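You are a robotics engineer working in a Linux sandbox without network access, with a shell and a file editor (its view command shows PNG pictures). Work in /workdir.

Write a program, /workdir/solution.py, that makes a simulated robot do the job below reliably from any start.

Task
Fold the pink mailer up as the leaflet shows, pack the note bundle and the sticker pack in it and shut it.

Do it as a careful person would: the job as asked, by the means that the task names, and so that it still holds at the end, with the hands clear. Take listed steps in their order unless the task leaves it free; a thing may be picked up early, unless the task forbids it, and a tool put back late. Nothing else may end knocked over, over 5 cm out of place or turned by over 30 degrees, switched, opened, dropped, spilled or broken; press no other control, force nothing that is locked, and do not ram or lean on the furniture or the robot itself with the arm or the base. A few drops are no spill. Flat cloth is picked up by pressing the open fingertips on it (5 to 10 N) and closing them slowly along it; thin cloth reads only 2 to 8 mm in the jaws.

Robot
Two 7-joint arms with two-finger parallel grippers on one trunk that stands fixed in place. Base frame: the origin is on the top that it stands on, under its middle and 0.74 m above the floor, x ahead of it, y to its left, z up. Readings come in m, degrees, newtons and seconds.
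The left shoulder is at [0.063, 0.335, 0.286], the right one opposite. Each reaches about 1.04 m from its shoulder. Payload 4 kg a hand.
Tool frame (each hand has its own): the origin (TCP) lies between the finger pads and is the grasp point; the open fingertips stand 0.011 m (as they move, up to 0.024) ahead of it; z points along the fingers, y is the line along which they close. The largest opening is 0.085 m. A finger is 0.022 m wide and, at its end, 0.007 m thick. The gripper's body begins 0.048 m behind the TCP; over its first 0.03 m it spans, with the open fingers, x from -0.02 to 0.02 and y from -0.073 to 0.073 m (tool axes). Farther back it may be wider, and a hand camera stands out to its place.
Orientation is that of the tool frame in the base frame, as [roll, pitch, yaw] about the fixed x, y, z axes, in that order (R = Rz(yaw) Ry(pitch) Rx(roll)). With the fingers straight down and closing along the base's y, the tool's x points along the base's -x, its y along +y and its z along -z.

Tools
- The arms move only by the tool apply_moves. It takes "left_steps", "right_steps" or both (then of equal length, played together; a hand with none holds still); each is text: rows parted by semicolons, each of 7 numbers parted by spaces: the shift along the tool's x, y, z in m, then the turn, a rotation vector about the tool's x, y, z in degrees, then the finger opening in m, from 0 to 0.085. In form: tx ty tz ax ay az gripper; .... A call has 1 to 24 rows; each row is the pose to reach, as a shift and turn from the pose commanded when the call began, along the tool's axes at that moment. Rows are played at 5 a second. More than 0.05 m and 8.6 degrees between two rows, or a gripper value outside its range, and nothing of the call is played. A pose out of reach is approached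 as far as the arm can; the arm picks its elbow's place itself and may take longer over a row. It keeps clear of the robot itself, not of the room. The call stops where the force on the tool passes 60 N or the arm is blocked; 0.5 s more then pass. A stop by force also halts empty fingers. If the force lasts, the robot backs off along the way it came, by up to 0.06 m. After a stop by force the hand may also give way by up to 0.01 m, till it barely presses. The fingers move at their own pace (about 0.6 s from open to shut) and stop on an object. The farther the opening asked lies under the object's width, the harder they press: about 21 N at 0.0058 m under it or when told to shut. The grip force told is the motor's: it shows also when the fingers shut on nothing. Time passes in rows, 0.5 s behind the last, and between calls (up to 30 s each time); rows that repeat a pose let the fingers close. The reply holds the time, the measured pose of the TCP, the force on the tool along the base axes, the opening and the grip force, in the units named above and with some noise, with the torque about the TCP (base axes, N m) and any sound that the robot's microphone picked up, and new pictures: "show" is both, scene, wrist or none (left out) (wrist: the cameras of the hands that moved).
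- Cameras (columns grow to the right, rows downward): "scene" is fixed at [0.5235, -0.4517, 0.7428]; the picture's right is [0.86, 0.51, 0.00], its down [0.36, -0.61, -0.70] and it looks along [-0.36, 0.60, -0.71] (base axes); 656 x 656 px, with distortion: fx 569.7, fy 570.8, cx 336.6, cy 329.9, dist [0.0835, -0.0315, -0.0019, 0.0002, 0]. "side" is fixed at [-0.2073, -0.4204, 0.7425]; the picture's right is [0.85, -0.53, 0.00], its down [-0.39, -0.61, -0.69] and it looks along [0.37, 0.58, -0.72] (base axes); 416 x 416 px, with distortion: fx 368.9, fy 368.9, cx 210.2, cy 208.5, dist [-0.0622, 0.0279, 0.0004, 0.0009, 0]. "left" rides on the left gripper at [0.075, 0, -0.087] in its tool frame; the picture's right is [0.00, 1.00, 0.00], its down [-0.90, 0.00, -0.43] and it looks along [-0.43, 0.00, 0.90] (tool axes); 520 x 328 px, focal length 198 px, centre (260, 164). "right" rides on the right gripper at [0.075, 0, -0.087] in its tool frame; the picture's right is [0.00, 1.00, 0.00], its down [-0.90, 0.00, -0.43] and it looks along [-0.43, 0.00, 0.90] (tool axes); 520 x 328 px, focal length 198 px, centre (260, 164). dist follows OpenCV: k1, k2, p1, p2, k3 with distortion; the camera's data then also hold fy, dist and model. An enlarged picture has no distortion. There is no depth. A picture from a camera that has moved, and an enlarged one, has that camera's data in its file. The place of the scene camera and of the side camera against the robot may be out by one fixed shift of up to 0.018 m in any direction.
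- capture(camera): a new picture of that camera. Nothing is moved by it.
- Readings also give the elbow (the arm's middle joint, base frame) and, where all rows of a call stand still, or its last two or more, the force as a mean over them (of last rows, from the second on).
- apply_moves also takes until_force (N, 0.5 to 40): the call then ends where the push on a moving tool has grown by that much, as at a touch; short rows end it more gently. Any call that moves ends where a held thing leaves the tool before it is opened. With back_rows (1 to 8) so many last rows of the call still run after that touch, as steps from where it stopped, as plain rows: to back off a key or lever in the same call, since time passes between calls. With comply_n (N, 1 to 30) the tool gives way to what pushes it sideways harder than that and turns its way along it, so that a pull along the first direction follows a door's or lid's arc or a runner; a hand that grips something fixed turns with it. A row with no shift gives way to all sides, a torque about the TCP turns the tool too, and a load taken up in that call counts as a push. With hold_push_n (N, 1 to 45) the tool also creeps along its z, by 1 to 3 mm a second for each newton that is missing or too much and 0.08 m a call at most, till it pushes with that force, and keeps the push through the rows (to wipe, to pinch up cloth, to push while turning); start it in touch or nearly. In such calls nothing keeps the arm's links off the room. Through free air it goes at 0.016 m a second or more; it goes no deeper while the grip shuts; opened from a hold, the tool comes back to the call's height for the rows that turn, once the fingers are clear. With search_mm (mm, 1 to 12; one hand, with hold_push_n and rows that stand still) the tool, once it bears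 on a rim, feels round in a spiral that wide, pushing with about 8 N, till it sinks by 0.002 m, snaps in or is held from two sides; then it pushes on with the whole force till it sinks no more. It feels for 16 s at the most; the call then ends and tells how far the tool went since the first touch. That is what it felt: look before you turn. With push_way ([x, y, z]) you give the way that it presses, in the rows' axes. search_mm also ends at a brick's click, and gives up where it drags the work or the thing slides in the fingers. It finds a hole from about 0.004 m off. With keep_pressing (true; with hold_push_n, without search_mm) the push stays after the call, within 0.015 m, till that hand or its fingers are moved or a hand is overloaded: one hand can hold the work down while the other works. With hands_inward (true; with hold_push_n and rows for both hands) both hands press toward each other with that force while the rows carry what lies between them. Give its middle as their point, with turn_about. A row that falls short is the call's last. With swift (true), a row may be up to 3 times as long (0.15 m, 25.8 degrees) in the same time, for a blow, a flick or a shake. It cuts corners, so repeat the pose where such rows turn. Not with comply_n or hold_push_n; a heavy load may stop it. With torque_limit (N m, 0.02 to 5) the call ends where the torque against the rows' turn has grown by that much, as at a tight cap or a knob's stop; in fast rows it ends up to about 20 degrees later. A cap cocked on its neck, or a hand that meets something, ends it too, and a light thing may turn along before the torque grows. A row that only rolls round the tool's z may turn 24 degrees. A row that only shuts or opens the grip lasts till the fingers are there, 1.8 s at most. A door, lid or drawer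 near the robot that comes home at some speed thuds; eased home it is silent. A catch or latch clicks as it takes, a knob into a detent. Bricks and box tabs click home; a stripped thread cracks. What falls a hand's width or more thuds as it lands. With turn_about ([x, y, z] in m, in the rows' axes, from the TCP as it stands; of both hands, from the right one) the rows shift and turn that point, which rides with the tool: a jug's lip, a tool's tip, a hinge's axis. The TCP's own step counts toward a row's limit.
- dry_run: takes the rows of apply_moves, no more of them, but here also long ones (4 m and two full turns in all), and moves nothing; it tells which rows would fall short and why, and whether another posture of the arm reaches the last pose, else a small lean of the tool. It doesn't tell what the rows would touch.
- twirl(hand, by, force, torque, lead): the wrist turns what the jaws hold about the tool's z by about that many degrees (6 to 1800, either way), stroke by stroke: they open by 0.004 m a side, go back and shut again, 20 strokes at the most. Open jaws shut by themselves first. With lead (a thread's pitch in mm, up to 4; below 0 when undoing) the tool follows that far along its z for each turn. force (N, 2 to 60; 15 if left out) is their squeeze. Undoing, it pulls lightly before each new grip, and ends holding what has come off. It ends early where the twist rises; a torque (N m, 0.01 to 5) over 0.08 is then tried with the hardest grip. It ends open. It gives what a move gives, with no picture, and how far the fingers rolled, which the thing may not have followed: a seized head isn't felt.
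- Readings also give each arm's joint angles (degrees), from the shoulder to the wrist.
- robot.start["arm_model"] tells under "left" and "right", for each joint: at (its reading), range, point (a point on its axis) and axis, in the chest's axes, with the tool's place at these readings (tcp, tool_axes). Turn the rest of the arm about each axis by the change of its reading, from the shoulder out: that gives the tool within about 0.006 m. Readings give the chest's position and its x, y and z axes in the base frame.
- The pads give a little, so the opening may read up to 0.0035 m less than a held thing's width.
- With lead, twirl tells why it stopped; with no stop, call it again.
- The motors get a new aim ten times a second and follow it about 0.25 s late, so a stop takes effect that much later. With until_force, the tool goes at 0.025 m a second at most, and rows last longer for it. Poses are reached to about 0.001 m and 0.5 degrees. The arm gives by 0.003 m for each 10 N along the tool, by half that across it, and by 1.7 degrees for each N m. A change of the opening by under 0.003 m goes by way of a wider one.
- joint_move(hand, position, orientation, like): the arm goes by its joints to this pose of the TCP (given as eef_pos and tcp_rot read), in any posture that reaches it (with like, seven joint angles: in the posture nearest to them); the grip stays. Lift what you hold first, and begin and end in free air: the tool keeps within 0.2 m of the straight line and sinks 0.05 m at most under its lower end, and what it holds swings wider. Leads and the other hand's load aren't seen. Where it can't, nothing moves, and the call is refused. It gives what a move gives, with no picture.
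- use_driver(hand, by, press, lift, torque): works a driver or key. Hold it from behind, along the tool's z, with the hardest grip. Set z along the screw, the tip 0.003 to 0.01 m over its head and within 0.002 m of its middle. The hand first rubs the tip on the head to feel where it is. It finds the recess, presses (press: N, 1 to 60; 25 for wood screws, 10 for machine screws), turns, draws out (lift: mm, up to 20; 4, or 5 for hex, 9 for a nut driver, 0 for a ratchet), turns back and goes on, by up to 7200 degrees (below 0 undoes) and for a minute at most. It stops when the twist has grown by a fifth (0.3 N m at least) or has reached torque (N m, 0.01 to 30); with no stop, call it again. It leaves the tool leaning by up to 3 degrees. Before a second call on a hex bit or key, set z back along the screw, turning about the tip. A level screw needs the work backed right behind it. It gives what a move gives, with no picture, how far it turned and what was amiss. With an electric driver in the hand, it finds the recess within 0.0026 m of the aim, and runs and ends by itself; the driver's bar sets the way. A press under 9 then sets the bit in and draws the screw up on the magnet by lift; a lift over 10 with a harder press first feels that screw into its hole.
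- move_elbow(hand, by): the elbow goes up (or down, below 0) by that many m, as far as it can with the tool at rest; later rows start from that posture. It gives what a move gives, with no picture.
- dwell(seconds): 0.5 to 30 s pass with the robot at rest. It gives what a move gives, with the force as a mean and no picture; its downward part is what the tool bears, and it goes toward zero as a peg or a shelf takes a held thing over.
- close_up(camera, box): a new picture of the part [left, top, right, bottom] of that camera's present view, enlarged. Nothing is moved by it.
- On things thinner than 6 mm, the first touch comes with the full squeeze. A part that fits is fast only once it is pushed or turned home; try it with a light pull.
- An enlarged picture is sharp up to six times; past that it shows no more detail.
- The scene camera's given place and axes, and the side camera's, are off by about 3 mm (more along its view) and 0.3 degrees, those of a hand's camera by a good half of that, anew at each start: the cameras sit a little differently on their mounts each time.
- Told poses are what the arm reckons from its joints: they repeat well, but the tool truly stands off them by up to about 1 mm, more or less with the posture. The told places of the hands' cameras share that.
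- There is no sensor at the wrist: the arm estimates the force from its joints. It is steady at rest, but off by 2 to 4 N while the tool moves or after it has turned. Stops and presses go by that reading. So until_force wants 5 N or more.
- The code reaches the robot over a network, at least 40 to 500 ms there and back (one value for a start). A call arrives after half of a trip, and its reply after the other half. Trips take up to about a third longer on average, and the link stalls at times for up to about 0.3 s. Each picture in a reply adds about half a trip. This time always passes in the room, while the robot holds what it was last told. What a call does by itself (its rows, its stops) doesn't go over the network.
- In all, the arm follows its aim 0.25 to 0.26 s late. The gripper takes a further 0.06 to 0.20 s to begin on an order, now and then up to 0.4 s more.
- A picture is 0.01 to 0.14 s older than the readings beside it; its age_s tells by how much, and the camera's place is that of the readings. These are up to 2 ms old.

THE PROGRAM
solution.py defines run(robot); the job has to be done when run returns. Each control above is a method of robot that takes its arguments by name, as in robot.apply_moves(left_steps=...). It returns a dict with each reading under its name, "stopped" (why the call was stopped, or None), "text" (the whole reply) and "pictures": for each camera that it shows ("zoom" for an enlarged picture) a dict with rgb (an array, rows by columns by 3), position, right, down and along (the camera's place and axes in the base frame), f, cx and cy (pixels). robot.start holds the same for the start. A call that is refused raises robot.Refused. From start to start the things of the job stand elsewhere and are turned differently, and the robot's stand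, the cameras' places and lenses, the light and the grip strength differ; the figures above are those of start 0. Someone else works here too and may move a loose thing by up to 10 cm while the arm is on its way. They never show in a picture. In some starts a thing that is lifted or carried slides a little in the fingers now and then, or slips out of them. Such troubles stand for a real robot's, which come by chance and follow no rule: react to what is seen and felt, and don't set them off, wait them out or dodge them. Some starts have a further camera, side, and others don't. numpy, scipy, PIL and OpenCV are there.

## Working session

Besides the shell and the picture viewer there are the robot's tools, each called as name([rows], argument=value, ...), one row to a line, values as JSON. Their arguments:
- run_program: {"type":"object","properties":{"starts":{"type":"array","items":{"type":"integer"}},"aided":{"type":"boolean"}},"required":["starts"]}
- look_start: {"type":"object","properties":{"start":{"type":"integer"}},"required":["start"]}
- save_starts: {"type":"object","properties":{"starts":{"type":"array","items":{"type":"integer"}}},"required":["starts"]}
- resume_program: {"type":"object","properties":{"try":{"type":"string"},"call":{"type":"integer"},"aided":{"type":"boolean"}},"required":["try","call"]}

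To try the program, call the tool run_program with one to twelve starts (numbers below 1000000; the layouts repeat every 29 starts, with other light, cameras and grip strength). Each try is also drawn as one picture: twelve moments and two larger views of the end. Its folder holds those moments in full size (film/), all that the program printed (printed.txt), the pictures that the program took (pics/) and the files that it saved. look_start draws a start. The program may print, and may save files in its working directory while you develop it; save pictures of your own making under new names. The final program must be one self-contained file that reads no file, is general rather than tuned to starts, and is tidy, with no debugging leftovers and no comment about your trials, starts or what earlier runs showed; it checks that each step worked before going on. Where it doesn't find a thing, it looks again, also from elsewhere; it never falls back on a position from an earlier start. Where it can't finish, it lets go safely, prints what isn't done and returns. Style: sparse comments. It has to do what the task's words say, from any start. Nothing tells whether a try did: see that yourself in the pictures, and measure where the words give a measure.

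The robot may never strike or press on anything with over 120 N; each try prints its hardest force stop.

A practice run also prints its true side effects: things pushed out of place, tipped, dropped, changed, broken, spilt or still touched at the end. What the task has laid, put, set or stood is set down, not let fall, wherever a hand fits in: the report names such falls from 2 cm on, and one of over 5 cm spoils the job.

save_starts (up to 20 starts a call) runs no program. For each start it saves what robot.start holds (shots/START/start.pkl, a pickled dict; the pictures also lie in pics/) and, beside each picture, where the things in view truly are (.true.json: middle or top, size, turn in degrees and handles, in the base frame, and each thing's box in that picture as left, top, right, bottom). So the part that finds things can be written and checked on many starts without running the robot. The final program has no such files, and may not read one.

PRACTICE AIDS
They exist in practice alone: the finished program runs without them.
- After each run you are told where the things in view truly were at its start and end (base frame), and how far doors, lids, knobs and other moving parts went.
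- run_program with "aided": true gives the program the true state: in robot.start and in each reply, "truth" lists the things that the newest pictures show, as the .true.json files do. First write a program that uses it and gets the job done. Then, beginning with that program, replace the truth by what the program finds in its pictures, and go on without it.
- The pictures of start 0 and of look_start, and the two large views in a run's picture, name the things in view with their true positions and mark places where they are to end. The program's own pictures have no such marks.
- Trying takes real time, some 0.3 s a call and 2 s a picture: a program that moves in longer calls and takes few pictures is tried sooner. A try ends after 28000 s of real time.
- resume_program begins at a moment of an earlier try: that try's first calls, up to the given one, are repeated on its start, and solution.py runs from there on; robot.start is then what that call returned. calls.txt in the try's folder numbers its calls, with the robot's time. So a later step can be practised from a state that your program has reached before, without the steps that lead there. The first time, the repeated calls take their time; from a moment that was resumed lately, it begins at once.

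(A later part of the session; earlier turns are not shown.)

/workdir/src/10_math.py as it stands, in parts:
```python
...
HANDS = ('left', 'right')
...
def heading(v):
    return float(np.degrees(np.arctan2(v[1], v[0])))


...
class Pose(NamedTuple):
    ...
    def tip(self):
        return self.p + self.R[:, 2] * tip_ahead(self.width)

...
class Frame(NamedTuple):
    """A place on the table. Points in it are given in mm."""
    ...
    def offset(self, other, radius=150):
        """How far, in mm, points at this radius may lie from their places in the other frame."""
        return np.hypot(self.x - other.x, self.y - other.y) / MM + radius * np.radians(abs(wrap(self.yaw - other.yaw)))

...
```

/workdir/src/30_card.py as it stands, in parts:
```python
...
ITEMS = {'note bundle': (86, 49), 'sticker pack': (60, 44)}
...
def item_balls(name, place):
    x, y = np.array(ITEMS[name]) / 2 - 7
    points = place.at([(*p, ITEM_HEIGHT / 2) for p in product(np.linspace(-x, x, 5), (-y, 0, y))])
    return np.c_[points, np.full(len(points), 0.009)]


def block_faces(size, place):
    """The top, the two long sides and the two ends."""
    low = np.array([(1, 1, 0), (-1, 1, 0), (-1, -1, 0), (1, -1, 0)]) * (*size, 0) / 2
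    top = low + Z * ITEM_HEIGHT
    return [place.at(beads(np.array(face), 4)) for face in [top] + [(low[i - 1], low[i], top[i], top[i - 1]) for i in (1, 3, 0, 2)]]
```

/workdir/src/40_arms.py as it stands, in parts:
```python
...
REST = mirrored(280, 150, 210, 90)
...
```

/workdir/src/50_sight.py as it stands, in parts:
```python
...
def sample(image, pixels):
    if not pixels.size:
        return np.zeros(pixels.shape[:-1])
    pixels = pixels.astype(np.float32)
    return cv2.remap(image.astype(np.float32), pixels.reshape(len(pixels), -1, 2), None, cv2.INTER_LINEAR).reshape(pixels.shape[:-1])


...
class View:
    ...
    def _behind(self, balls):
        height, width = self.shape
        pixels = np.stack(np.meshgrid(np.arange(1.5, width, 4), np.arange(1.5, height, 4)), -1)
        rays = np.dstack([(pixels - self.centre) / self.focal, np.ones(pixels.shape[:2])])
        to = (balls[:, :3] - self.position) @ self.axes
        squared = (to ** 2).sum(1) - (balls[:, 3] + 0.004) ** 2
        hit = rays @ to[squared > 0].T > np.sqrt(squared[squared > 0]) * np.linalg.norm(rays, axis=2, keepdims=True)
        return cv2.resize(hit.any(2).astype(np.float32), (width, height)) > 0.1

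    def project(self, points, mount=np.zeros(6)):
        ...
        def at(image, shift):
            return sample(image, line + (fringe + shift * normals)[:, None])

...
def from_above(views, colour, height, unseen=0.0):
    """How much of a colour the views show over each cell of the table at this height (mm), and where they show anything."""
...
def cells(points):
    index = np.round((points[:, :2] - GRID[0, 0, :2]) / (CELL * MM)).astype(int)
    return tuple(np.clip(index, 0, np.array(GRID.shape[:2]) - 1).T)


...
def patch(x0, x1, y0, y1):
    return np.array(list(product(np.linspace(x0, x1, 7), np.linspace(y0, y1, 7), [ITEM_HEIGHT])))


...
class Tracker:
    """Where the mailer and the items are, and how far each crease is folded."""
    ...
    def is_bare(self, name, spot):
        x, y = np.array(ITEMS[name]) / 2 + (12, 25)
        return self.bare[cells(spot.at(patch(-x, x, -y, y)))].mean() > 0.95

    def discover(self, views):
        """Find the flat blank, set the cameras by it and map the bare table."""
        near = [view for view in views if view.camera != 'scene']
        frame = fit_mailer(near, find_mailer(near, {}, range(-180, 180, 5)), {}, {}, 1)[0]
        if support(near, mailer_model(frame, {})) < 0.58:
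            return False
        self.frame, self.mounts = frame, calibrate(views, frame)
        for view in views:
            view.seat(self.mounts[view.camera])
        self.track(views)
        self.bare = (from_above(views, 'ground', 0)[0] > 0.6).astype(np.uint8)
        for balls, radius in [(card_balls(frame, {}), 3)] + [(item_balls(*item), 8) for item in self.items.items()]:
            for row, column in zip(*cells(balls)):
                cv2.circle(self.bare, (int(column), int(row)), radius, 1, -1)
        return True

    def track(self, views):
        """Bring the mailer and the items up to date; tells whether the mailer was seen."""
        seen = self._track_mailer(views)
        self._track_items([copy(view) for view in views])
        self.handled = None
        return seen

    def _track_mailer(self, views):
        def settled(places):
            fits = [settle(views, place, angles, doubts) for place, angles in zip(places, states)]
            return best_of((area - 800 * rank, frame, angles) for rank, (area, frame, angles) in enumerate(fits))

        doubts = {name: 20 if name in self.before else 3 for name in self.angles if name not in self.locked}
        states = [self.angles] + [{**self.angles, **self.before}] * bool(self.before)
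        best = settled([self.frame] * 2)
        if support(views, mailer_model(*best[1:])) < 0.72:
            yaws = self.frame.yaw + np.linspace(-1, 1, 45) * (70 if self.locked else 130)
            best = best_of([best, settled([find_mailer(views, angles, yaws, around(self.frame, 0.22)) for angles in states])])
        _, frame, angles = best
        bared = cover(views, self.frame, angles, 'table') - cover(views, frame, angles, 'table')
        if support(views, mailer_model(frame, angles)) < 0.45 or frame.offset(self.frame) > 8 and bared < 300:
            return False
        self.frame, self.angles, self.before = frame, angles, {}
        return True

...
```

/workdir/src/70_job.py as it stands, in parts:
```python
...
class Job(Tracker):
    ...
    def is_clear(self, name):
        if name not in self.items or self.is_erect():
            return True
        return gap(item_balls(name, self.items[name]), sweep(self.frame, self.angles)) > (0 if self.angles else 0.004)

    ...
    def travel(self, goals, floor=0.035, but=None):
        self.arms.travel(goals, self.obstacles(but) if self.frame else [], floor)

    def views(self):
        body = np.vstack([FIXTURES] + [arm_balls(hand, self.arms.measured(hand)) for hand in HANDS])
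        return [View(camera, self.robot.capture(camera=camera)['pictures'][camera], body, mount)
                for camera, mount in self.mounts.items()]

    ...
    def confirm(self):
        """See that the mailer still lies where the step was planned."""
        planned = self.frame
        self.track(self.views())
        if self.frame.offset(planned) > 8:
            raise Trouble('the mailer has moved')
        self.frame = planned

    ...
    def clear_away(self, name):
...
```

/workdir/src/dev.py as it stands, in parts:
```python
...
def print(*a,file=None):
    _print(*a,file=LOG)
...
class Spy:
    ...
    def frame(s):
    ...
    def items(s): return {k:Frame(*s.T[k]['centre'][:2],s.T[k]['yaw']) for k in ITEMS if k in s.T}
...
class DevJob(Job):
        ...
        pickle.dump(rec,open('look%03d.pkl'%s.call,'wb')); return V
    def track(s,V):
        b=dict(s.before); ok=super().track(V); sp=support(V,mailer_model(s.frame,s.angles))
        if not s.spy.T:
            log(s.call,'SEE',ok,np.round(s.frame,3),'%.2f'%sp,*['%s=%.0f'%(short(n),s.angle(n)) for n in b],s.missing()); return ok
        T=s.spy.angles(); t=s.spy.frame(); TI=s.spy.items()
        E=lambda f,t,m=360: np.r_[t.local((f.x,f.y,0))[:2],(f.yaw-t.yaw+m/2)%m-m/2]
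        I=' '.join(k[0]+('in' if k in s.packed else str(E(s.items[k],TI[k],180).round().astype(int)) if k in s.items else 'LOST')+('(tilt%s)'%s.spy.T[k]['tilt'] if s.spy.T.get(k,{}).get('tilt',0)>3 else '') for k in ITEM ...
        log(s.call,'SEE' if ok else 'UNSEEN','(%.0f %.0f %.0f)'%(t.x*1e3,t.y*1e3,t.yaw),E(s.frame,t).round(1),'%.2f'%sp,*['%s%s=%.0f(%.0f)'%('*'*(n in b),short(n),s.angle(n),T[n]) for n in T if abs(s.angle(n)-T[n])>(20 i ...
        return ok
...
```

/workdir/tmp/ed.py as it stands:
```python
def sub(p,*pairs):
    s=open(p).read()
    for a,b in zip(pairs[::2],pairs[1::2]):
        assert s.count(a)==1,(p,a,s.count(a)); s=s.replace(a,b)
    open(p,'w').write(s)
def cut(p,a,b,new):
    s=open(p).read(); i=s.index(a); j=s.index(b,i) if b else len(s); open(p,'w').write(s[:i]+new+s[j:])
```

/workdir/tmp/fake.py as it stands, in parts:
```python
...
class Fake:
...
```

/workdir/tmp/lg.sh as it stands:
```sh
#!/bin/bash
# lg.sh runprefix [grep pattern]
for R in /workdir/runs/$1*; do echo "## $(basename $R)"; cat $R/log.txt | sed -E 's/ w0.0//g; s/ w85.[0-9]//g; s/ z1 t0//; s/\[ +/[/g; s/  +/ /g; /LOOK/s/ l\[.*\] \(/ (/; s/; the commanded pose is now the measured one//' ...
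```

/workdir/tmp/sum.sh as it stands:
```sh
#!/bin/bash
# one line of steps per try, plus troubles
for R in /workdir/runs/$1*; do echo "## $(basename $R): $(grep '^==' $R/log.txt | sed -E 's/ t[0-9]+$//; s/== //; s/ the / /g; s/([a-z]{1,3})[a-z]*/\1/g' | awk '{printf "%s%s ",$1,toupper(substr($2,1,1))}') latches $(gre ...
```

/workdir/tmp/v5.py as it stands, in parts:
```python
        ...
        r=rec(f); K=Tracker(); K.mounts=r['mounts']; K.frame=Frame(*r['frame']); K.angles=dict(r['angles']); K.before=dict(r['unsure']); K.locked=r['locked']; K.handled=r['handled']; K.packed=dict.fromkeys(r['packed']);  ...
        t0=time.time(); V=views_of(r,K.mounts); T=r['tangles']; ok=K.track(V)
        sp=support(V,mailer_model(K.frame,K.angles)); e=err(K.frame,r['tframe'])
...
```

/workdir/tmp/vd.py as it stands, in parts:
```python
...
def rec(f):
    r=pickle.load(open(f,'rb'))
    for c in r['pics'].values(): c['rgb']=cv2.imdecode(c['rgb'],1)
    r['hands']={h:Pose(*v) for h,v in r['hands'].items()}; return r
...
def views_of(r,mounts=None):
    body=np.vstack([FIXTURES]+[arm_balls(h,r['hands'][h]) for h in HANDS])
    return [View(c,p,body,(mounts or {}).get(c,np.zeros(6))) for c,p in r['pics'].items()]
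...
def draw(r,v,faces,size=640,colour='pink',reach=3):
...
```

run_program(starts=[75,78,79,80,81,90], aided=true)

```text
start 75: the program ran to its end; ended at 539 s after 253 calls; force stops 0; side effects: none; picture: runs/066_start75/film.png
truly, at the start (base frame, m): pink mailer middle [0.167, -0.08, 0.001], turned 61.0 degrees; note bundle middle [0.167, -0.296, 0.009], turned 45.0 degrees; pink mailer inside top [0.164, -0.078, 0.002], turned 61.0 degrees; sticker pack middle [0.191, 0.268, 0.009], turned -175.0 degrees; slotted wall middle [0.222, -0.545, 0.044], turned 90.0 degrees; plywood wall middle [0.184, -0.545, 0.044], turned 90.0 degrees; plywood wall middle [0.146, -0.545, 0.044], turned 90.0 degrees; pink mailer right front ear middle [0.292, -0.025, 0.001], turned to -0.0 degrees (shut 90.0, open 0.0); plywood wall middle [0.108, -0.545, 0.044], turned 90.0 degrees; pink mailer right inner wall middle [0.251, 0.074, 0.001], turned to 0.0 degrees (shut 90.0, open 0.0); pink mailer left front ear middle [0.188, -0.215, 0.001], turned to -0.0 degrees (shut 90.0, open 0.0)
truly, at the end (base frame, m): pink mailer middle [0.21, 0.004, 0.001], turned 95.0 degrees; note bundle middle [0.221, -0.032, 0.011], turned 5.0 degrees; pink mailer inside top [0.206, 0.003, 0.002], turned 95.0 degrees; sticker pack middle [0.219, 0.037, 0.011], turned -177.0 degrees; pink mailer left wall top middle [0.217, -0.08, 0.058], turned to 87.6 degrees (shut 90.0, open 0.0); pink mailer right wall top middle [0.202, 0.087, 0.058], turned to 94.7 degrees (shut 90.0, open 0.0); pink mailer right front ear middle [0.235, 0.09, 0.029], turned to 89.5 degrees (shut 90.0, open 0.0); pink mailer left front ear middle [0.249, -0.077, 0.029], turned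 to 89.5 degrees (shut 90.0, open 0.0); pink mailer left lid wing middle [0.217, -0.074, 0.035], turned to 88.6 degrees (shut 90.0, open 0.0); pink mailer right lid wing middle [0.204, 0.082, 0.035], turned to 87.7 degrees (shut 90.0, open 0.0); pink mailer left outer wall middle [0.217, -0.082, 0.03], turned to 89.5 degrees (shut 90.0, open 0.0); pink mailer left inner wall middle [0.217, -0.077, 0.03], turned to 92.0 degrees (shut 90.0, open 0.0); pink mailer right outer wall middle [0.202, 0.089, 0.03], turned to 89.6 degrees (shut 90.0, open 0.0); pink mailer right inner wall middle [0.203, 0.085, 0.03], turned to 85.8 degrees (shut 90.0, open 0.0); pink mailer left back ear middle [0.186, -0.082, 0.028], turned to 89.5 degrees (shut 90.0, open 0.0); pink mailer right back ear middle [0.171, 0.084, 0.028], turned to 89.5 degrees (shut 90.0, open 0.0)
truly, parts that move: pink mailer right front ear turns from 90 (shut) to 0 (open) degrees: -0 at the start, -23.6 to 154.3 on the way, 89.5 at the end; pink mailer right inner wall turns from 90 (shut) to 0 (open) degrees: 0 at the start, 0 to 129.9 on the way, 85.8 at the end; pink mailer left front ear turns from 90 (shut) to 0 (open) degrees: -0 at the start, -23.6 to 156.4 on the way, 89.5 at the end; pink mailer front wall turns from 90 (shut) to 0 (open) degrees: 0 at the start, 0 to 147.5 on the way, 87.4 at the end; pink mailer right wall top turns from 90 (shut) to 0 (open) degrees: 0 at the start, 0 to 94.9 on the way, 94.7 at the end; pink mailer right outer wall turns from 90 (shut) to 0 (open) degrees: -0 at the start, -0.2 to 90.5 on the way, 89.6 at the end; pink mailer left outer wall turns from 90 (shut) to 0 (open) degrees: -0 at the start, -0.2 to 90.6 on the way, 89.5 at the end; pink mailer right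 back ear turns from 90 (shut) to 0 (open) degrees: 0 at the start, -21 to 154.3 on the way, 89.5 at the end

start 78: the program ran to its end; ended at 600 s after 260 calls; force stops 0; side effects: none; picture: runs/066_start78/film.png
truly, at the start (base frame, m): pink mailer middle [0.236, 0.04, 0.001], turned 100.0 degrees; note bundle middle [0.156, -0.256, 0.009], turned -118.0 degrees; pink mailer inside top [0.232, 0.039, 0.002], turned 100.0 degrees; sticker pack middle [0.234, 0.376, 0.009], turned 87.0 degrees; pink mailer left front ear middle [0.336, -0.052, 0.001], turned to -0.0 degrees (shut 90.0, open 0.0); pink mailer front wall middle [0.319, 0.055, 0.001], turned to 0.0 degrees (shut 90.0, open 0.0); pink mailer left outer wall middle [0.256, -0.073, 0.001], turned to -0.0 degrees (shut 90.0, open 0.0); pink mailer left wall top middle [0.261, -0.103, 0.001], turned to 0.0 degrees (shut 90.0, open 0.0); pink mailer left inner wall middle [0.267, -0.133, 0.001], turned to 0.0 degrees (shut 90.0, open 0.0); pink mailer right front ear middle [0.299, 0.161, 0.001], turned to -0.0 degrees (shut 90.0, open 0.0); pink mailer left back ear middle [0.173, -0.081, 0.001], turned to 0.0 degrees (shut 90.0, open 0.0); pink mailer right outer wall middle [0.216, 0.153, 0.001], turned to -0.0 degrees (shut 90.0, open 0.0); pink mailer back wall middle [0.153, 0.025, 0.001], turned to -0.0 degrees (shut 90.0, open 0.0); pink mailer right wall top middle [0.21, 0.183, 0.001], turned to 0.0 degrees (shut 90.0, open 0.0); pink mailer right inner wall middle [0.205, 0.213, 0.001], turned to 0.0 degrees (shut 90.0, open 0.0); pink mailer right back ear middle [0.135, 0.132, 0.001], turned to 0.0 degrees (shut 90.0, open 0.0)
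truly, at the end (base frame, m): pink mailer middle [0.206, -0.002, 0.001], turned 90.0 degrees; note bundle middle [0.204, 0.033, 0.011], turned -179.0 degrees; pink mailer inside top [0.202, -0.002, 0.002], turned 90.0 degrees; sticker pack middle [0.206, -0.034, 0.011], turned -178.0 degrees; pink mailer left wall top middle [0.206, -0.085, 0.058], turned to 88.0 degrees (shut 90.0, open 0.0); pink mailer right wall top middle [0.205, 0.082, 0.058], turned to 95.2 degrees (shut 90.0, open 0.0); pink mailer left front ear middle [0.239, -0.085, 0.029], turned to 89.5 degrees (shut 90.0, open 0.0); pink mailer right front ear middle [0.238, 0.082, 0.029], turned to 89.5 degrees (shut 90.0, open 0.0); pink mailer left lid wing middle [0.208, -0.08, 0.036], turned to 88.6 degrees (shut 90.0, open 0.0); pink mailer right lid wing middle [0.207, 0.077, 0.036], turned to 87.7 degrees (shut 90.0, open 0.0); pink mailer left outer wall middle [0.206, -0.088, 0.03], turned to 89.5 degrees (shut 90.0, open 0.0); pink mailer left inner wall middle [0.206, -0.083, 0.03], turned to 91.5 degrees (shut 90.0, open 0.0); pink mailer right outer wall middle [0.205, 0.084, 0.03], turned to 89.6 degrees (shut 90.0, open 0.0); pink mailer right inner wall middle [0.205, 0.08, 0.03], turned to 85.2 degrees (shut 90.0, open 0.0); pink mailer left back ear middle [0.175, -0.085, 0.027], turned to 89.5 degrees (shut 90.0, open 0.0); pink mailer right back ear middle [0.174, 0.082, 0.027], turned to 89.5 degrees (shut 90.0, open 0.0)
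truly, parts that move: pink mailer left front ear turns from 90 (shut) to 0 (open) degrees: -0 at the start, -23.6 to 155.3 on the way, 89.5 at the end; pink mailer front wall turns from 90 (shut) to 0 (open) degrees: 0 at the start, 0 to 147.5 on the way, 86.4 at the end; pink mailer left outer wall turns from 90 (shut) to 0 (open) degrees: -0 at the start, -0.2 to 90.6 on the way, 89.5 at the end; pink mailer left wall top turns from 90 (shut) to 0 (open) degrees: 0 at the start, 0 to 89.5 on the way, 88 at the end; pink mailer left inner wall turns from 90 (shut) to 0 (open) degrees: 0 at the start, 0 to 136 on the way, 91.5 at the end; pink mailer right front ear turns from 90 (shut) to 0 (open) degrees: -0 at the start, -23.6 to 154.5 on the way, 89.5 at the end; pink mailer left back ear turns from 90 (shut) to 0 (open) degrees: 0 at the start, -27.3 to 155.5 on the way, 89.5 at the end; pink mailer right outer wall turns from 90 (shut) to 0 (open) degrees: -0 at the start, -0.2 to 90.5 on the way, 89.6 at the end

start 79: the program ran to its end; ended at 565 s after 273 calls; force stops 1, the hardest at 60 N; side effects: none; picture: runs/066_start79/film.png
truly, at the start (base frame, m): pink mailer middle [0.177, 0.118, 0.001], turned 117.0 degrees; note bundle middle [0.201, -0.292, 0.009], turned -21.0 degrees; pink mailer inside top [0.174, 0.116, 0.002], turned 117.0 degrees; sticker pack middle [0.249, 0.361, 0.009], turned 49.0 degrees; pink mailer left front ear middle [0.3, 0.059, 0.001], turned to -0.0 degrees (shut 90.0, open 0.0); pink mailer left inner wall middle [0.257, -0.039, 0.001], turned to 0.0 degrees (shut 90.0, open 0.0); pink mailer left wall top middle [0.243, -0.012, 0.001], turned to 0.0 degrees (shut 90.0, open 0.0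); pink mailer left outer wall middle [0.229, 0.016, 0.001], turned to -0.0 degrees (shut 90.0, open 0.0); pink mailer front wall middle [0.252, 0.156, 0.001], turned to 0.0 degrees (shut 90.0, open 0.0); pink mailer left back ear middle [0.152, -0.016, 0.001], turned to 0.0 degrees (shut 90.0, open 0.0); pink mailer back wall middle [0.102, 0.079, 0.001], turned to -0.0 degrees (shut 90.0, open 0.0); pink mailer right front ear middle [0.202, 0.252, 0.001], turned to -0.0 degrees (shut 90.0, open 0.0); pink mailer left lid wing middle [0.071, -0.047, 0.001], turned to 0.0 degrees (shut 90.0, open 0.0); pink mailer right outer wall middle [0.125, 0.22, 0.001], turned to -0.0 degrees (shut 90.0, open 0.0)
truly, at the end (base frame, m): pink mailer middle [0.21, -0.001, 0.001], turned 90.0 degrees; note bundle middle [0.203, 0.035, 0.011], turned 9.0 degrees; pink mailer inside top [0.206, -0.001, 0.002], turned 90.0 degrees; sticker pack middle [0.223, -0.033, 0.011], turned 2.0 degrees; pink mailer right wall top middle [0.21, 0.083, 0.058], turned to 91.9 degrees (shut 90.0, open 0.0); pink mailer left wall top middle [0.209, -0.084, 0.058], turned to 91.5 degrees (shut 90.0, open 0.0); pink mailer right front ear middle [0.243, 0.083, 0.029], turned to 89.5 degrees (shut 90.0, open 0.0); pink mailer left front ear middle [0.242, -0.084, 0.029], turned to 89.5 degrees (shut 90.0, open 0.0); pink mailer right lid wing middle [0.211, 0.078, 0.036], turned to 87.7 degrees (shut 90.0, open 0.0); pink mailer left lid wing middle [0.211, -0.079, 0.036], turned to 88.3 degrees (shut 90.0, open 0.0); pink mailer right outer wall middle [0.21, 0.085, 0.03], turned to 89.6 degrees (shut 90.0, open 0.0); pink mailer left outer wall middle [0.209, -0.087, 0.03], turned to 89.5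 degrees (shut 90.0, open 0.0); pink mailer right inner wall middle [0.21, 0.081, 0.03], turned to 88.6 degrees (shut 90.0, open 0.0); pink mailer left inner wall middle [0.209, -0.082, 0.03], turned to 88.4 degrees (shut 90.0, open 0.0); pink mailer right back ear middle [0.179, 0.083, 0.027], turned to 89.5 degrees (shut 90.0, open 0.0); pink mailer left back ear middle [0.179, -0.084, 0.027], turned to 89.5 degrees (shut 90.0, open 0.0)
truly, parts that move: pink mailer left front ear turns from 90 (shut) to 0 (open) degrees: -0 at the start, -22.3 to 154.7 on the way, 89.5 at the end; pink mailer left inner wall turns from 90 (shut) to 0 (open) degrees: 0 at the start, 0 to 135.1 on the way, 88.4 at the end; pink mailer left wall top turns from 90 (shut) to 0 (open) degrees: 0 at the start, -0.4 to 93.2 on the way, 91.5 at the end; pink mailer left outer wall turns from 90 (shut) to 0 (open) degrees: -0 at the start, -0.1 to 90.6 on the way, 89.5 at the end; pink mailer front wall turns from 90 (shut) to 0 (open) degrees: 0 at the start, 0 to 147 on the way, 87 at the end; pink mailer left back ear turns from 90 (shut) to 0 (open) degrees: 0 at the start, -21.2 to 155.1 on the way, 89.5 at the end; pink mailer back wall turns from 90 (shut) to 0 (open) degrees: -0 at the start, -0 to 146.7 on the way, 91.2 at the end; pink mailer right front ear turns from 90 (shut) to 0 (open) degrees: -0 at the start, -22.3 to 155.8 on the way, 89.5 at the end

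start 80: the program ran to its end; ended at 633 s after 279 calls; force stops 0; side effects: none; picture: runs/066_start80/film.png
truly, at the start (base frame, m): pink mailer middle [0.207, -0.016, 0.001], turned 104.0 degrees; note bundle middle [0.267, -0.304, 0.009], turned 13.0 degrees; pink mailer inside top [0.203, -0.017, 0.002], turned 104.0 degrees; sticker pack middle [0.04, 0.203, 0.009], turned -133.0 degrees; pink mailer right front ear middle [0.261, 0.109, 0.001], turned to -0.0 degrees (shut 90.0, open 0.0); pink mailer front wall middle [0.288, 0.004, 0.001], turned to 0.0 degrees (shut 90.0, open 0.0); pink mailer left front ear middle [0.313, -0.101, 0.001], turned to -0.0 degrees (shut 90.0, open 0.0); pink mailer right outer wall middle [0.179, 0.095, 0.001], turned to -0.0 degrees (shut 90.0, open 0.0); pink mailer right wall top middle [0.171, 0.125, 0.001], turned to 0.0 degrees (shut 90.0, open 0.0); pink mailer right inner wall middle [0.164, 0.154, 0.001], turned to 0.0 degrees (shut 90.0, open 0.0); pink mailer left inner wall middle [0.249, -0.187, 0.001], turned to 0.0 degrees (shut 90.0, open 0.0); pink mailer left wall top middle [0.242, -0.157, 0.001], turned to 0.0 degrees (shut 90.0, open 0.0); pink mailer left outer wall middle [0.234, -0.127, 0.001], turned to -0.0 degrees (shut 90.0, open 0.0); pink mailer right back ear middle [0.1, 0.068, 0.001], turned to 0.0 degrees (shut 90.0, open 0.0)
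truly, at the end (base frame, m): pink mailer middle [0.205, -0.002, 0.001], turned 90.0 degrees; note bundle middle [0.215, 0.035, 0.011], turned 0.0 degrees; pink mailer inside top [0.201, -0.002, 0.002], turned 90.0 degrees; sticker pack middle [0.214, -0.035, 0.011], turned -1.0 degrees; pink mailer left wall top middle [0.205, -0.085, 0.058], turned to 89.2 degrees (shut 90.0, open 0.0); pink mailer right wall top middle [0.205, 0.082, 0.058], turned to 90.3 degrees (shut 90.0, open 0.0); pink mailer left front ear middle [0.238, -0.085, 0.029], turned to 89.5 degrees (shut 90.0, open 0.0); pink mailer right front ear middle [0.238, 0.082, 0.029], turned to 89.5 degrees (shut 90.0, open 0.0); pink mailer left lid wing middle [0.206, -0.08, 0.036], turned to 88.5 degrees (shut 90.0, open 0.0); pink mailer right lid wing middle [0.206, 0.077, 0.036], turned to 87.7 degrees (shut 90.0, open 0.0); pink mailer left outer wall middle [0.205, -0.088, 0.03], turned to 89.5 degrees (shut 90.0, open 0.0); pink mailer right outer wall middle [0.205, 0.084, 0.03], turned to 89.6 degrees (shut 90.0, open 0.0); pink mailer left inner wall middle [0.205, -0.083, 0.03], turned to 90.5 degrees (shut 90.0, open 0.0); pink mailer right inner wall middle [0.205, 0.08, 0.03], turned to 90.2 degrees (shut 90.0, open 0.0); pink mailer left back ear middle [0.174, -0.085, 0.027], turned to 89.5 degrees (shut 90.0, open 0.0); pink mailer right back ear middle [0.174, 0.082, 0.027], turned to 89.5 degrees (shut 90.0, open 0.0)
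truly, parts that move: pink mailer right front ear turns from 90 (shut) to 0 (open) degrees: -0 at the start, -21.3 to 154.5 on the way, 89.5 at the end; pink mailer front wall turns from 90 (shut) to 0 (open) degrees: 0 at the start, 0 to 146.7 on the way, 87.2 at the end; pink mailer left front ear turns from 90 (shut) to 0 (open) degrees: -0 at the start, -21.3 to 155.5 on the way, 89.5 at the end; pink mailer right outer wall turns from 90 (shut) to 0 (open) degrees: -0 at the start, -0.2 to 90.5 on the way, 89.6 at the end; pink mailer right wall top turns from 90 (shut) to 0 (open) degrees: 0 at the start, -0.6 to 90.5 on the way, 90.3 at the end; pink mailer right inner wall turns from 90 (shut) to 0 (open) degrees: 0 at the start, 0 to 129.8 on the way, 90.2 at the end; pink mailer left inner wall turns from 90 (shut) to 0 (open) degrees: 0 at the start, 0 to 136.1 on the way, 90.5 at the end; pink mailer left wall top turns from 90 (shut) to 0 (open) degrees: 0 at the start, 0 to 90.6 on the way, 89.2 at the end

start 81: the program ran to its end; ended at 582 s after 260 calls; force stops 0; side effects: none; picture: runs/066_start81/film.png
truly, at the start (base frame, m): pink mailer middle [0.226, 0.066, 0.001], turned 70.0 degrees; note bundle middle [0.104, -0.181, 0.009], turned -40.0 degrees; pink mailer inside top [0.222, 0.067, 0.002], turned 70.0 degrees; sticker pack middle [0.318, 0.37, 0.009], turned -1.0 degrees; pink mailer front wall middle [0.305, 0.037, 0.001], turned to 0.0 degrees (shut 90.0, open 0.0); pink mailer right front ear middle [0.341, 0.139, 0.001], turned to -0.0 degrees (shut 90.0, open 0.0); pink mailer left front ear middle [0.266, -0.064, 0.001], turned to -0.0 degrees (shut 90.0, open 0.0); pink mailer right outer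 wall middle [0.266, 0.173, 0.001], turned to -0.0 degrees (shut 90.0, open 0.0); pink mailer left outer wall middle [0.186, -0.041, 0.001], turned to -0.0 degrees (shut 90.0, open 0.0); pink mailer right wall top middle [0.276, 0.202, 0.001], turned to 0.0 degrees (shut 90.0, open 0.0); pink mailer left wall top middle [0.176, -0.07, 0.001], turned to 0.0 degrees (shut 90.0, open 0.0); pink mailer right inner wall middle [0.287, 0.231, 0.001], turned to 0.0 degrees (shut 90.0, open 0.0); pink mailer left inner wall middle [0.165, -0.099, 0.001], turned to 0.0 degrees (shut 90.0, open 0.0); pink mailer back wall middle [0.147, 0.095, 0.001], turned to -0.0 degrees (shut 90.0, open 0.0); pink mailer right back ear middle [0.186, 0.196, 0.001], turned to 0.0 degrees (shut 90.0, open 0.0); pink mailer left back ear middle [0.111, -0.006, 0.001], turned to 0.0 degrees (shut 90.0, open 0.0)
truly, at the end (base frame, m): pink mailer middle [0.205, -0.001, 0.001], turned 90.0 degrees; note bundle middle [0.212, -0.038, 0.011], turned -179.0 degrees; pink mailer inside top [0.201, -0.001, 0.002], turned 90.0 degrees; sticker pack middle [0.217, 0.029, 0.011], turned 0.0 degrees; pink mailer left wall top middle [0.205, -0.085, 0.058], turned to 88.5 degrees (shut 90.0, open 0.0); pink mailer right wall top middle [0.205, 0.083, 0.058], turned to 93.0 degrees (shut 90.0, open 0.0); pink mailer left front ear middle [0.238, -0.085, 0.03], turned to 89.5 degrees (shut 90.0, open 0.0); pink mailer right front ear middle [0.238, 0.082, 0.03], turned to 89.5 degrees (shut 90.0, open 0.0); pink mailer left lid wing middle [0.206, -0.079, 0.035], turned to 88.7 degrees (shut 90.0, open 0.0); pink mailer right lid wing middle [0.206, 0.077, 0.035], turned to 87.7 degrees (shut 90.0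, open 0.0); pink mailer left outer wall middle [0.205, -0.087, 0.03], turned to 89.5 degrees (shut 90.0, open 0.0); pink mailer left inner wall middle [0.205, -0.082, 0.03], turned to 91.0 degrees (shut 90.0, open 0.0); pink mailer right outer wall middle [0.205, 0.085, 0.03], turned to 89.6 degrees (shut 90.0, open 0.0); pink mailer right inner wall middle [0.205, 0.08, 0.03], turned to 87.4 degrees (shut 90.0, open 0.0); pink mailer left back ear middle [0.174, -0.085, 0.028], turned to 89.5 degrees (shut 90.0, open 0.0); pink mailer right back ear middle [0.174, 0.082, 0.028], turned to 89.5 degrees (shut 90.0, open 0.0)
truly, parts that move: pink mailer front wall turns from 90 (shut) to 0 (open) degrees: 0 at the start, 0 to 148.5 on the way, 85.8 at the end; pink mailer right front ear turns from 90 (shut) to 0 (open) degrees: -0 at the start, -26.4 to 153.8 on the way, 89.5 at the end; pink mailer left front ear turns from 90 (shut) to 0 (open) degrees: -0 at the start, -26.4 to 152.1 on the way, 89.5 at the end; pink mailer right outer wall turns from 90 (shut) to 0 (open) degrees: -0 at the start, -0.2 to 90.4 on the way, 89.6 at the end; pink mailer left outer wall turns from 90 (shut) to 0 (open) degrees: -0 at the start, -0.1 to 90.6 on the way, 89.5 at the end; pink mailer right wall top turns from 90 (shut) to 0 (open) degrees: 0 at the start, -0.4 to 93.4 on the way, 93 at the end; pink mailer left wall top turns from 90 (shut) to 0 (open) degrees: 0 at the start, -0.5 to 89.9 on the way, 88.5 at the end; pink mailer right inner wall turns from 90 (shut) to 0 (open) degrees: 0 at the start, 0 to 129.2 on the way, 87.4 at the end

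start 90: the program ran to its end; ended at 576 s after 277 calls; force stops 0; side effects: none; picture: runs/066_start90/film.png
truly, at the start (base frame, m): pink mailer middle [0.133, -0.026, 0.001], turned -81.0 degrees; note bundle middle [0.23, 0.253, 0.009], turned -2.0 degrees; pink mailer inside top [0.137, -0.025, 0.002], turned -81.0 degrees; sticker pack middle [0.27, -0.215, 0.009], turned 0.0 degrees; leaflet middle [0.52, -0.096, 0.133], turned -91.0 degrees; pink mailer left lid wing middle [0.286, 0.097, 0.001], turned to 0.0 degrees (shut 90.0, open 0.0); pink mailer tuck flap middle [0.378, 0.011, 0.001], turned to -0.0 degrees (shut 90.0, open 0.0); pink mailer lid middle [0.299, -0.001, 0.001], turned to -0.0 degrees (shut 90.0, open 0.0); pink mailer left back ear middle [0.199, 0.094, 0.001], turned to 0.0 degrees (shut 90.0, open 0.0); pink mailer right lid wing middle [0.316, -0.098, 0.001], turned to 0.0 degrees (shut 90.0, open 0.0); pink mailer back wall middle [0.217, -0.013, 0.001], turned to -0.0 degrees (shut 90.0, open 0.0); pink mailer right back ear middle [0.231, -0.12, 0.001], turned to 0.0 degrees (shut 90.0, open 0.0); pink mailer left wall top middle [0.112, 0.118, 0.001], turned to 0.0 degrees (shut 90.0, open 0.0); pink mailer left inner wall middle [0.107, 0.148, 0.001], turned to 0.0 degrees (shut 90.0, open 0.0); pink mailer left outer wall middle [0.116, 0.088, 0.001], turned to -0.0 degrees (shut 90.0, open 0.0); pink mailer right inner wall middle [0.159, -0.199, 0.001], turned to 0.0 degrees (shut 90.0, open 0.0)
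truly, at the end (base frame, m): pink mailer middle [0.212, -0.003, 0.001], turned 91.0 degrees; note bundle middle [0.214, 0.032, 0.011], turned 1.0 degrees; pink mailer inside top [0.208, -0.003, 0.002], turned 91.0 degrees; sticker pack middle [0.217, -0.035, 0.011], turned 2.0 degrees; pink mailer left wall top middle [0.214, -0.087, 0.058], turned to 91.2 degrees (shut 90.0, open 0.0); pink mailer right wall top middle [0.211, 0.081, 0.058], turned to 93.3 degrees (shut 90.0, open 0.0); pink mailer left front ear middle [0.248, -0.086, 0.03], turned to 89.5 degrees (shut 90.0, open 0.0); pink mailer right front ear middle [0.244, 0.081, 0.03], turned to 89.5 degrees (shut 90.0, open 0.0); pink mailer left lid wing middle [0.212, -0.081, 0.036], turned to 88.6 degrees (shut 90.0, open 0.0); pink mailer left outer wall middle [0.214, -0.089, 0.03], turned to 89.5 degrees (shut 90.0, open 0.0); pink mailer right lid wing middle [0.209, 0.075, 0.036], turned to 87.7 degrees (shut 90.0, open 0.0); pink mailer left inner wall middle [0.214, -0.084, 0.03], turned to 88.5 degrees (shut 90.0, open 0.0); pink mailer right outer wall middle [0.211, 0.083, 0.03], turned to 89.5 degrees (shut 90.0, open 0.0); pink mailer right inner wall middle [0.211, 0.079, 0.03], turned to 87.1 degrees (shut 90.0, open 0.0); pink mailer left back ear middle [0.182, -0.087, 0.029], turned to 89.5 degrees (shut 90.0, open 0.0); pink mailer right back ear middle [0.178, 0.08, 0.029], turned to 89.5 degrees (shut 90.0, open 0.0)
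truly, parts that move: pink mailer left lid wing turns from 90 (shut) to 0 (open) degrees: 0 at the start, 0 to 92.7 on the way, 88.6 at the end; pink mailer tuck flap turns from 90 (shut) to 0 (open) degrees: -0 at the start, -0 to 107.3 on the way, 86.5 at the end; pink mailer lid turns from 90 (shut) to 0 (open) degrees: -0 at the start, -60.3 to 92.5 on the way, 92.5 at the end; pink mailer left back ear turns from 90 (shut) to 0 (open) degrees: 0 at the start, -20 to 153 on the way, 89.5 at the end; pink mailer right lid wing turns from 90 (shut) to 0 (open) degrees: 0 at the start, -0.1 to 91.9 on the way, 87.7 at the end; pink mailer back wall turns from 90 (shut) to 0 (open) degrees: -0 at the start, -0 to 146.3 on the way, 88.2 at the end; pink mailer right back ear turns from 90 (shut) to 0 (open) degrees: 0 at the start, -20 to 155.7 on the way, 89.5 at the end; pink mailer left wall top turns from 90 (shut) to 0 (open) degrees: 0 at the start, -0.2 to 92.7 on the way, 91.2 at the end
```

```bash
cd /workdir; tmp/sum.sh 066
```

```text
## 066_start75: finF movS raiF briB raiB briM folI folI locR locL pacN pacS lowL tucI  latches 3
DONE
## 066_start78: finF movS finS raiF briB raiB briM folI folI locR locL pacN pacS lowL tucI  latches 3
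23 SEE (236 40 100) [0.3 1.1 -0. ] 0.98 n[0 -1 0] sLOST
99 UNSEEN (226 1 90) [0.2 0.5 0.1] 0.44 
DONE
## 066_start79: finF movS raiF briB raiB briM folI folI locR locL locL pacN pacS lowL tucI  latches 3
While trying to lock the left side wall: a move was stopped: stopped in row 8 (left hand): the force on the tool passed its limit at 60 N (the readings are from after the
245 UNSEEN (209 1 90) [1.2 2.3 -1.6] 0.54 *lid=82(71) *flap=16(12) 
DONE
## 066_start80: finF movS finS raiF briB raiB briM finS folI folI locR finS locL pacN pacS lowL tucI  latches 4
23 SEE (207 -16 104) [0.2 0.1 -0.1] 0.99 n[-1 0 0] sLOST
95 SEE (226 0 90) [-0.2 -0.6 -0.3] 0.94 n[-1 0 0] sLOST
168 SEE (224 -1 90) [-0. -0.5 -0.3] 0.97 *r+=58(89) n[-1 0 0] sLOST
DONE
## 066_start81: finF movN movS raiF briB raiB briM folI folI locR locL pacN pacS lowL tucI  latches 2
While trying to move the note bundle out of the way: it has moved.
DONE
## 066_start90: finF movN movS turB raiF briB raiB briM folI folI locR locL pacN pacS lowL tucI  latches 2
DONE
```

```bash
cd /workdir && W=210 tmp/lg.sh 066_start79 | sed -n '/lock the left/,/pack the note/p;/lowered/,/tuck in/p' | head -40; cd tmp; cat > t2.py <<'EOF'
exec(open('/workdir/tmp/vd.py').read())
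o=[]
for a in sys.argv[1:]:
    run,c,k=a.split(':'); k=[n for n in ITEMS if n[0]==k][0]; r=rec(f'/workdir/runs/{run}/look{int(c):03d}.pkl')
    V=views_of(r,r['mounts']); t=Frame(*r.get('titems',r['items'])[k]); print(np.round(t,3))
    for v in V: o.append(draw(r,v,block_faces(np.array(ITEMS[k])*1.6,t),size=300,colour='blue'))
cv2.imwrite('m.png',np.vstack([np.hstack(o[i:i+3]) for i in range(0,len(o),3)]))
EOF
python3 t2.py 066_start80:95:s 062_start69:127:n
```

```text
== lock the left side wall t337
153 SEE (223 -2 90) [0.9 1. -0. ] 0.82 
157 pinned t344 l[49 -3 3] F[0 2 30] r[-118 -23 70] F[0 1 -1] (223 -2 89.5) back=91 front=87 fe-=70
161 squared t357 l[49 -3 3] F[1 2 36] r[-85 2 75] F[-1 1 -2] (223 -3 89.6) back=91 front=87
 >> 163 ['stopped in row 8 (left hand): the force on the tool passed its limit at 60 N (the readings are from after the stop)']
While trying to lock the left side wall: a move was stopped: stopped in row 8 (left hand): the force on the tool passed its limit at 60 N (the readings are from after the stop).
166 SEE (225 0 89) [0.3 -0.4 0. ] 0.93 
== lock the left side wall t368
170 SEE (225 0 89) [0.3 1.2 0.1] 0.82 
174 pinned t374 l[47 -3 3] F[-2 3 29] r[-118 -23 70] F[-2 1 -2] (225 0 88.8) back=91 front=87
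178 squared t387 l[48 -3 3] F[-2 3 37] r[-86 1 76] F[-2 2 -2] (225 -0 88.8) back=91 front=87
180 lift t394 l[47 -3 3] F[2 2 38] r[-186 0 48] F[-14 3 17] (225 2 88.5) back=91 front=87 i-=61
181 SEE (225 2 88) [0.6 1.4 0.1] 0.74 
 >> 187 ['stopped in row 19 (right hand): the held thing left the tool']
188 roll t411 l[47 -2 3] F[1 2 36] r[-81 30 25] F[2 1 0] w16.3 (226 1 88.4) back=91 front=87 i-=135 r-=32
 >> 190 ['stopped in row 3 (right hand): the held thing left the tool']
 >> 191 ['heard: click, click']
191 latch t416 l[47 -2 3] F[1 2 35] r[-83 29 14] F[-3 1 32] w7.1 (226 1 88.4) back=91 front=87
194 SEE (226 1 88) [0.5 0. 0.1] 0.94 *r-=56(92) 
== pack the note bundle t422
235 lowered t496 l[76 -16 85] F[1 2 2] w2.0 r[-76 -17 87] F[-2 -1 -1] w2.0 (205 2 88.0) w-=92 lid=45 w+=92 flap=10
239 top t505 l[77 -17 85] F[-1 2 0] w2.0 r[-25 25 135] F[0 1 -1] w69.7 (205 1 88.0 z2 t1) back=91 front=87 w-=88 lid=45 w+=91 flap=11
241 out t508 l[151 -33 122] F[-1 1 0] w27.9 r[-24 26 135] F[-1 0 0] w69.7 (205 1 89.4) back=91 w-=88 lid=44 w+=88 flap=12
243 pressed t515 l[151 -31 122] F[-1 1 0] w27.9 r[-24 -2 67] F[-1 2 2] w69.7 (209 1 90.0) back=91 front=87 w-=89 lid=88 w+=89 flap=12
245 UNSEEN (209 1 90) [1.2 2.3 -1.6] 0.54 *lid=82(71) *flap=16(12) 
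249 SEE (209 1 90) [0.2 -0.5 0.2] 0.91 *lid=73(71) *flap=11(12) 
== tuck in the flap t524
[ 0.3  -0.38 31.  ]
[  0.32   0.4  120.  ]
```

View /workdir/tmp/m.png

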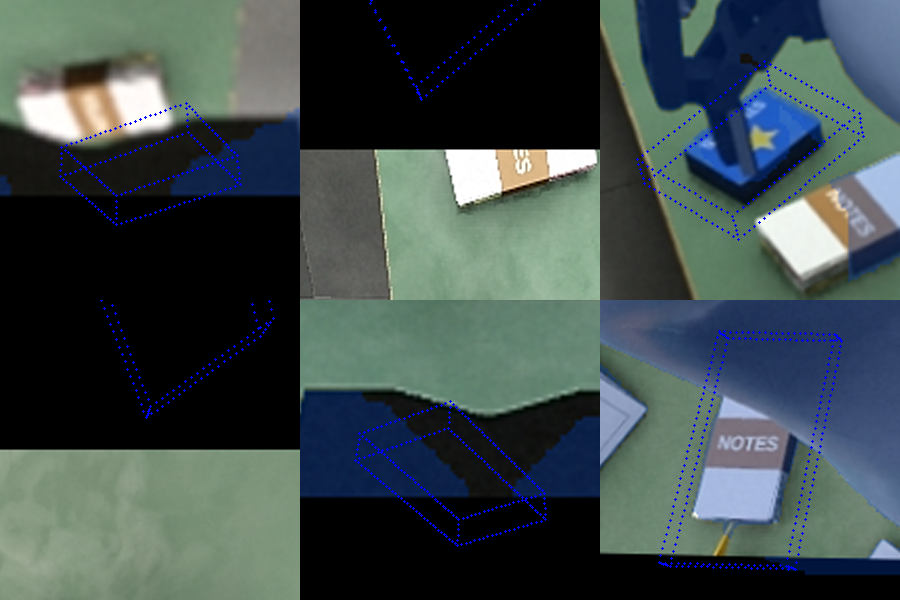

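```bash
cd /workdir/tmp && cat > e.py <<'EOF'
from ed import *
sub('/workdir/src/50_sight.py','''        return cv2.resize(hit.any(2).astype(np.float32), (width, height)) > 0.1
''','''        palm = (pixels[..., 1] > 0.9 * height) & (self.camera in HANDS)
        return cv2.resize((hit.any(2) | palm).astype(np.float32), (width, height)) > 0.1
''','''    def track(self, views):
        """Bring the mailer and the items up to date; tells whether the mailer was seen."""
        seen = self._track_mailer(views)''','''    def track(self, views, glimpse=False):
        """Bring the mailer and the items up to date; tells whether the mailer was seen.

        In a glimpse past the hands, the mailer counts as moved only if bare table shows where it lay.
        """
        seen = self._track_mailer(views, glimpse)''','def _track_mailer(self, views):','def _track_mailer(self, views, glimpse):',
'or frame.offset(self.frame) > 8 and bared','or glimpse and frame.offset(self.frame) > 8 and bared')
sub('/workdir/src/70_job.py','self.track(self.views())','self.track(self.views(), glimpse=True)')
sub('/workdir/src/dev.py','def track(s,V):','def track(s,V,**k):','super().track(V)','super().track(V,**k)')
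sub('v5.py','K.track(V)',"K.track(V,r['tag'][0]=='c')")
EOF
python3 e.py; cat > t4.py <<'EOF'
exec(open('/workdir/tmp/vd.py').read())
o=[]
for run in sys.argv[1:]:
    R=[rec(f) for f in sorted(glob.glob(f'/workdir/runs/{run}/look*.pkl'))[:2]]; K=Tracker(); V=views_of(R[0])+views_of(R[1]); K.discover(V)
    g=from_above(V,'ground',0)[0]; im=np.dstack([K.bare*200,g*255,g*255]).astype(np.uint8); 
    cv2.rectangle(im,(int((600-460)/3),int((150+140)/3)),(int((600+460)/3),int((150+320)/3)),(0,0,255),1); o.append(im[::-1,::-1])
cv2.imwrite('m.png',cv2.resize(np.vstack([np.hstack(o[i:i+3]) for i in range(0,len(o),3)]),None,fx=1.2,fy=1.2))
EOF
python3 t4.py 062_start69 062_start74 062_start75 062_start76 066_start80 066_start90 058_start71 056_start57 066_start81
```

```text
(no output)
```

View /workdir/tmp/m.png

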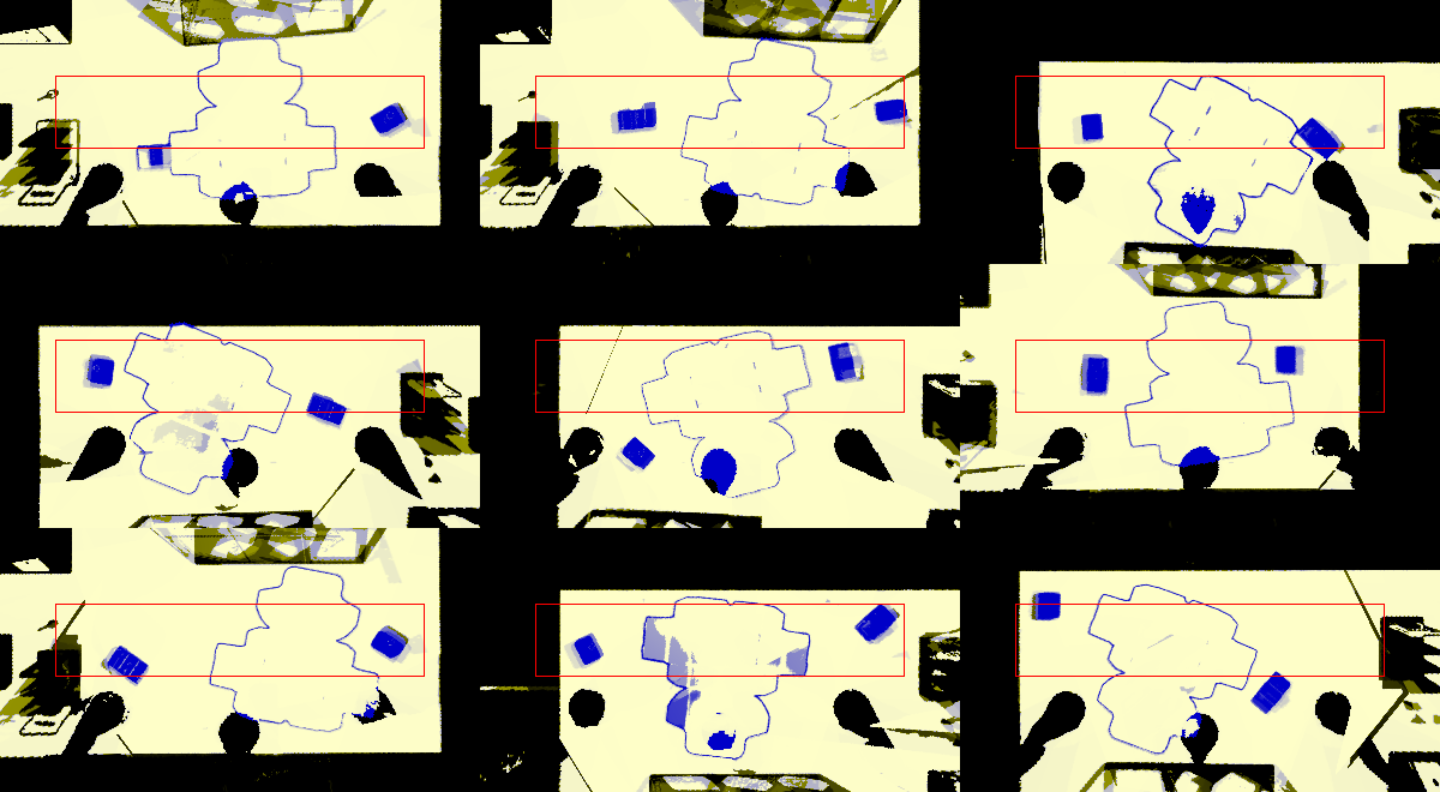

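```bash
cd /workdir/tmp && cat > e.py <<'EOF'
from ed import *
sub('/workdir/src/50_sight.py','pixels = pixels.astype(np.float32)','pixels = np.clip(pixels, -9, 9999).astype(np.float32)',
'''/ 2 + (12, 25)
        return self.bare[cells(spot.at(patch(-x, x, -y, y)))].mean() > 0.95''','''/ 2 + (3, 14)
        return self.bare[cells(spot.at(patch(-x, x, -y, y)))].all()''',
'''radius, 1, -1)
''','''radius, 1, -1)
        self.bare = cv2.erode(cv2.medianBlur(self.bare, 3), np.ones((7, 7)))
''')
EOF
python3 e.py; cat > t5.py <<'EOF'
exec(open('/workdir/tmp/vd.py').read())
o=[]
for run in sys.argv[1:]:
    R=[rec(f) for f in sorted(glob.glob(f'/workdir/runs/{run}/look*.pkl'))[:2]]; n=int(run.split('t')[-1])%29
    j=Job(Fake(n)); j.check=lambda *a:0; j.travel(REST,0.2); V=views_of(R[0])+views_of(R[1]); j.discover(V); print(n,end=' ')
    def mv(name,g,c): j.items[name]=Frame(*g.put.tip[:2],heading(g.put.R[:,0])+90*(g.width!=ITEMS[name][1])); print(name[0],g.hand[0],g.put.tip[:2].round(2),end=' ')
    j.move_item=mv
    for k in ITEMS:
        try:
            if k not in j.items: print(k,'LOST',end=' ')
            if not j.is_clear(k): j.clear_away(k)
        except Stuck as e: print(e,end=' ')
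    print('|',end=' ')
    im=np.dstack([j.bare*255]*3).astype(np.uint8)
    for k in j.items:
        for r,c in zip(*cells(item_balls(k,j.items[k]))): cv2.circle(im,(int(c),int(r)),3,(0,0,255),-1)
    o.append(im[::-1,::-1])
while len(o)%5: o.append(o[0]*0)
cv2.imwrite('m.png',cv2.resize(np.vstack([np.hstack(o[i:i+5]) for i in range(0,len(o),5)]),None,fx=.6,fy=.6,interpolation=cv2.INTER_AREA))
EOF
python3 t5.py $(cd ../runs; ls -d 057* 058_start68 058_start71 061* 062_start7[4-7] 066_start{78,79,80,81} 056_start5*)
```

```text
27 s r [ 0.16 -0.26] | 28 s r [ 0.28 -0.26] | 0 s r [0.3  0.42] | 1 s r [ 0.28 -0.26] | 2 n l [ 0.24 -0.28] s r [0.28 0.42] | 3 n l [0.32 0.4 ] s l [ 0.26 -0.32] | 4 s r [0.32 0.4 ] | 5 s r [0.22 0.4 ] | 6 n l [ 0.22 -0.28] s l [0.22 0.4 ] | 7 n l [ 0.22 -0.3 ] | 10 s r [0.22 0.4 ] | 13 n r [ 0.32 -0.38] | 8 n r [0.22 0.42] s l [ 0.24 -0.28] | 9 s r [0.22 0.4 ] | 11 n l [0.32 0.4 ] | 12 s r [ 0.3  -0.26] | 14 n l [ 0.18 -0.28] s r [0.22 0.4 ] | 15 s r [ 0.16 -0.26] | 16 n l [0.32 0.4 ] | 17 s r [ 0.28 -0.26] | 18 n l [ 0.18 -0.28] s l [0.26 0.42] | 19 | 20 s r [0.32 0.4 ] | 21 s r [ 0.3  -0.26] | 22 s r [ 0.3  -0.38] | 23 n l [ 0.22 -0.3 ] s l [ 0.32 -0.24] | 
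```

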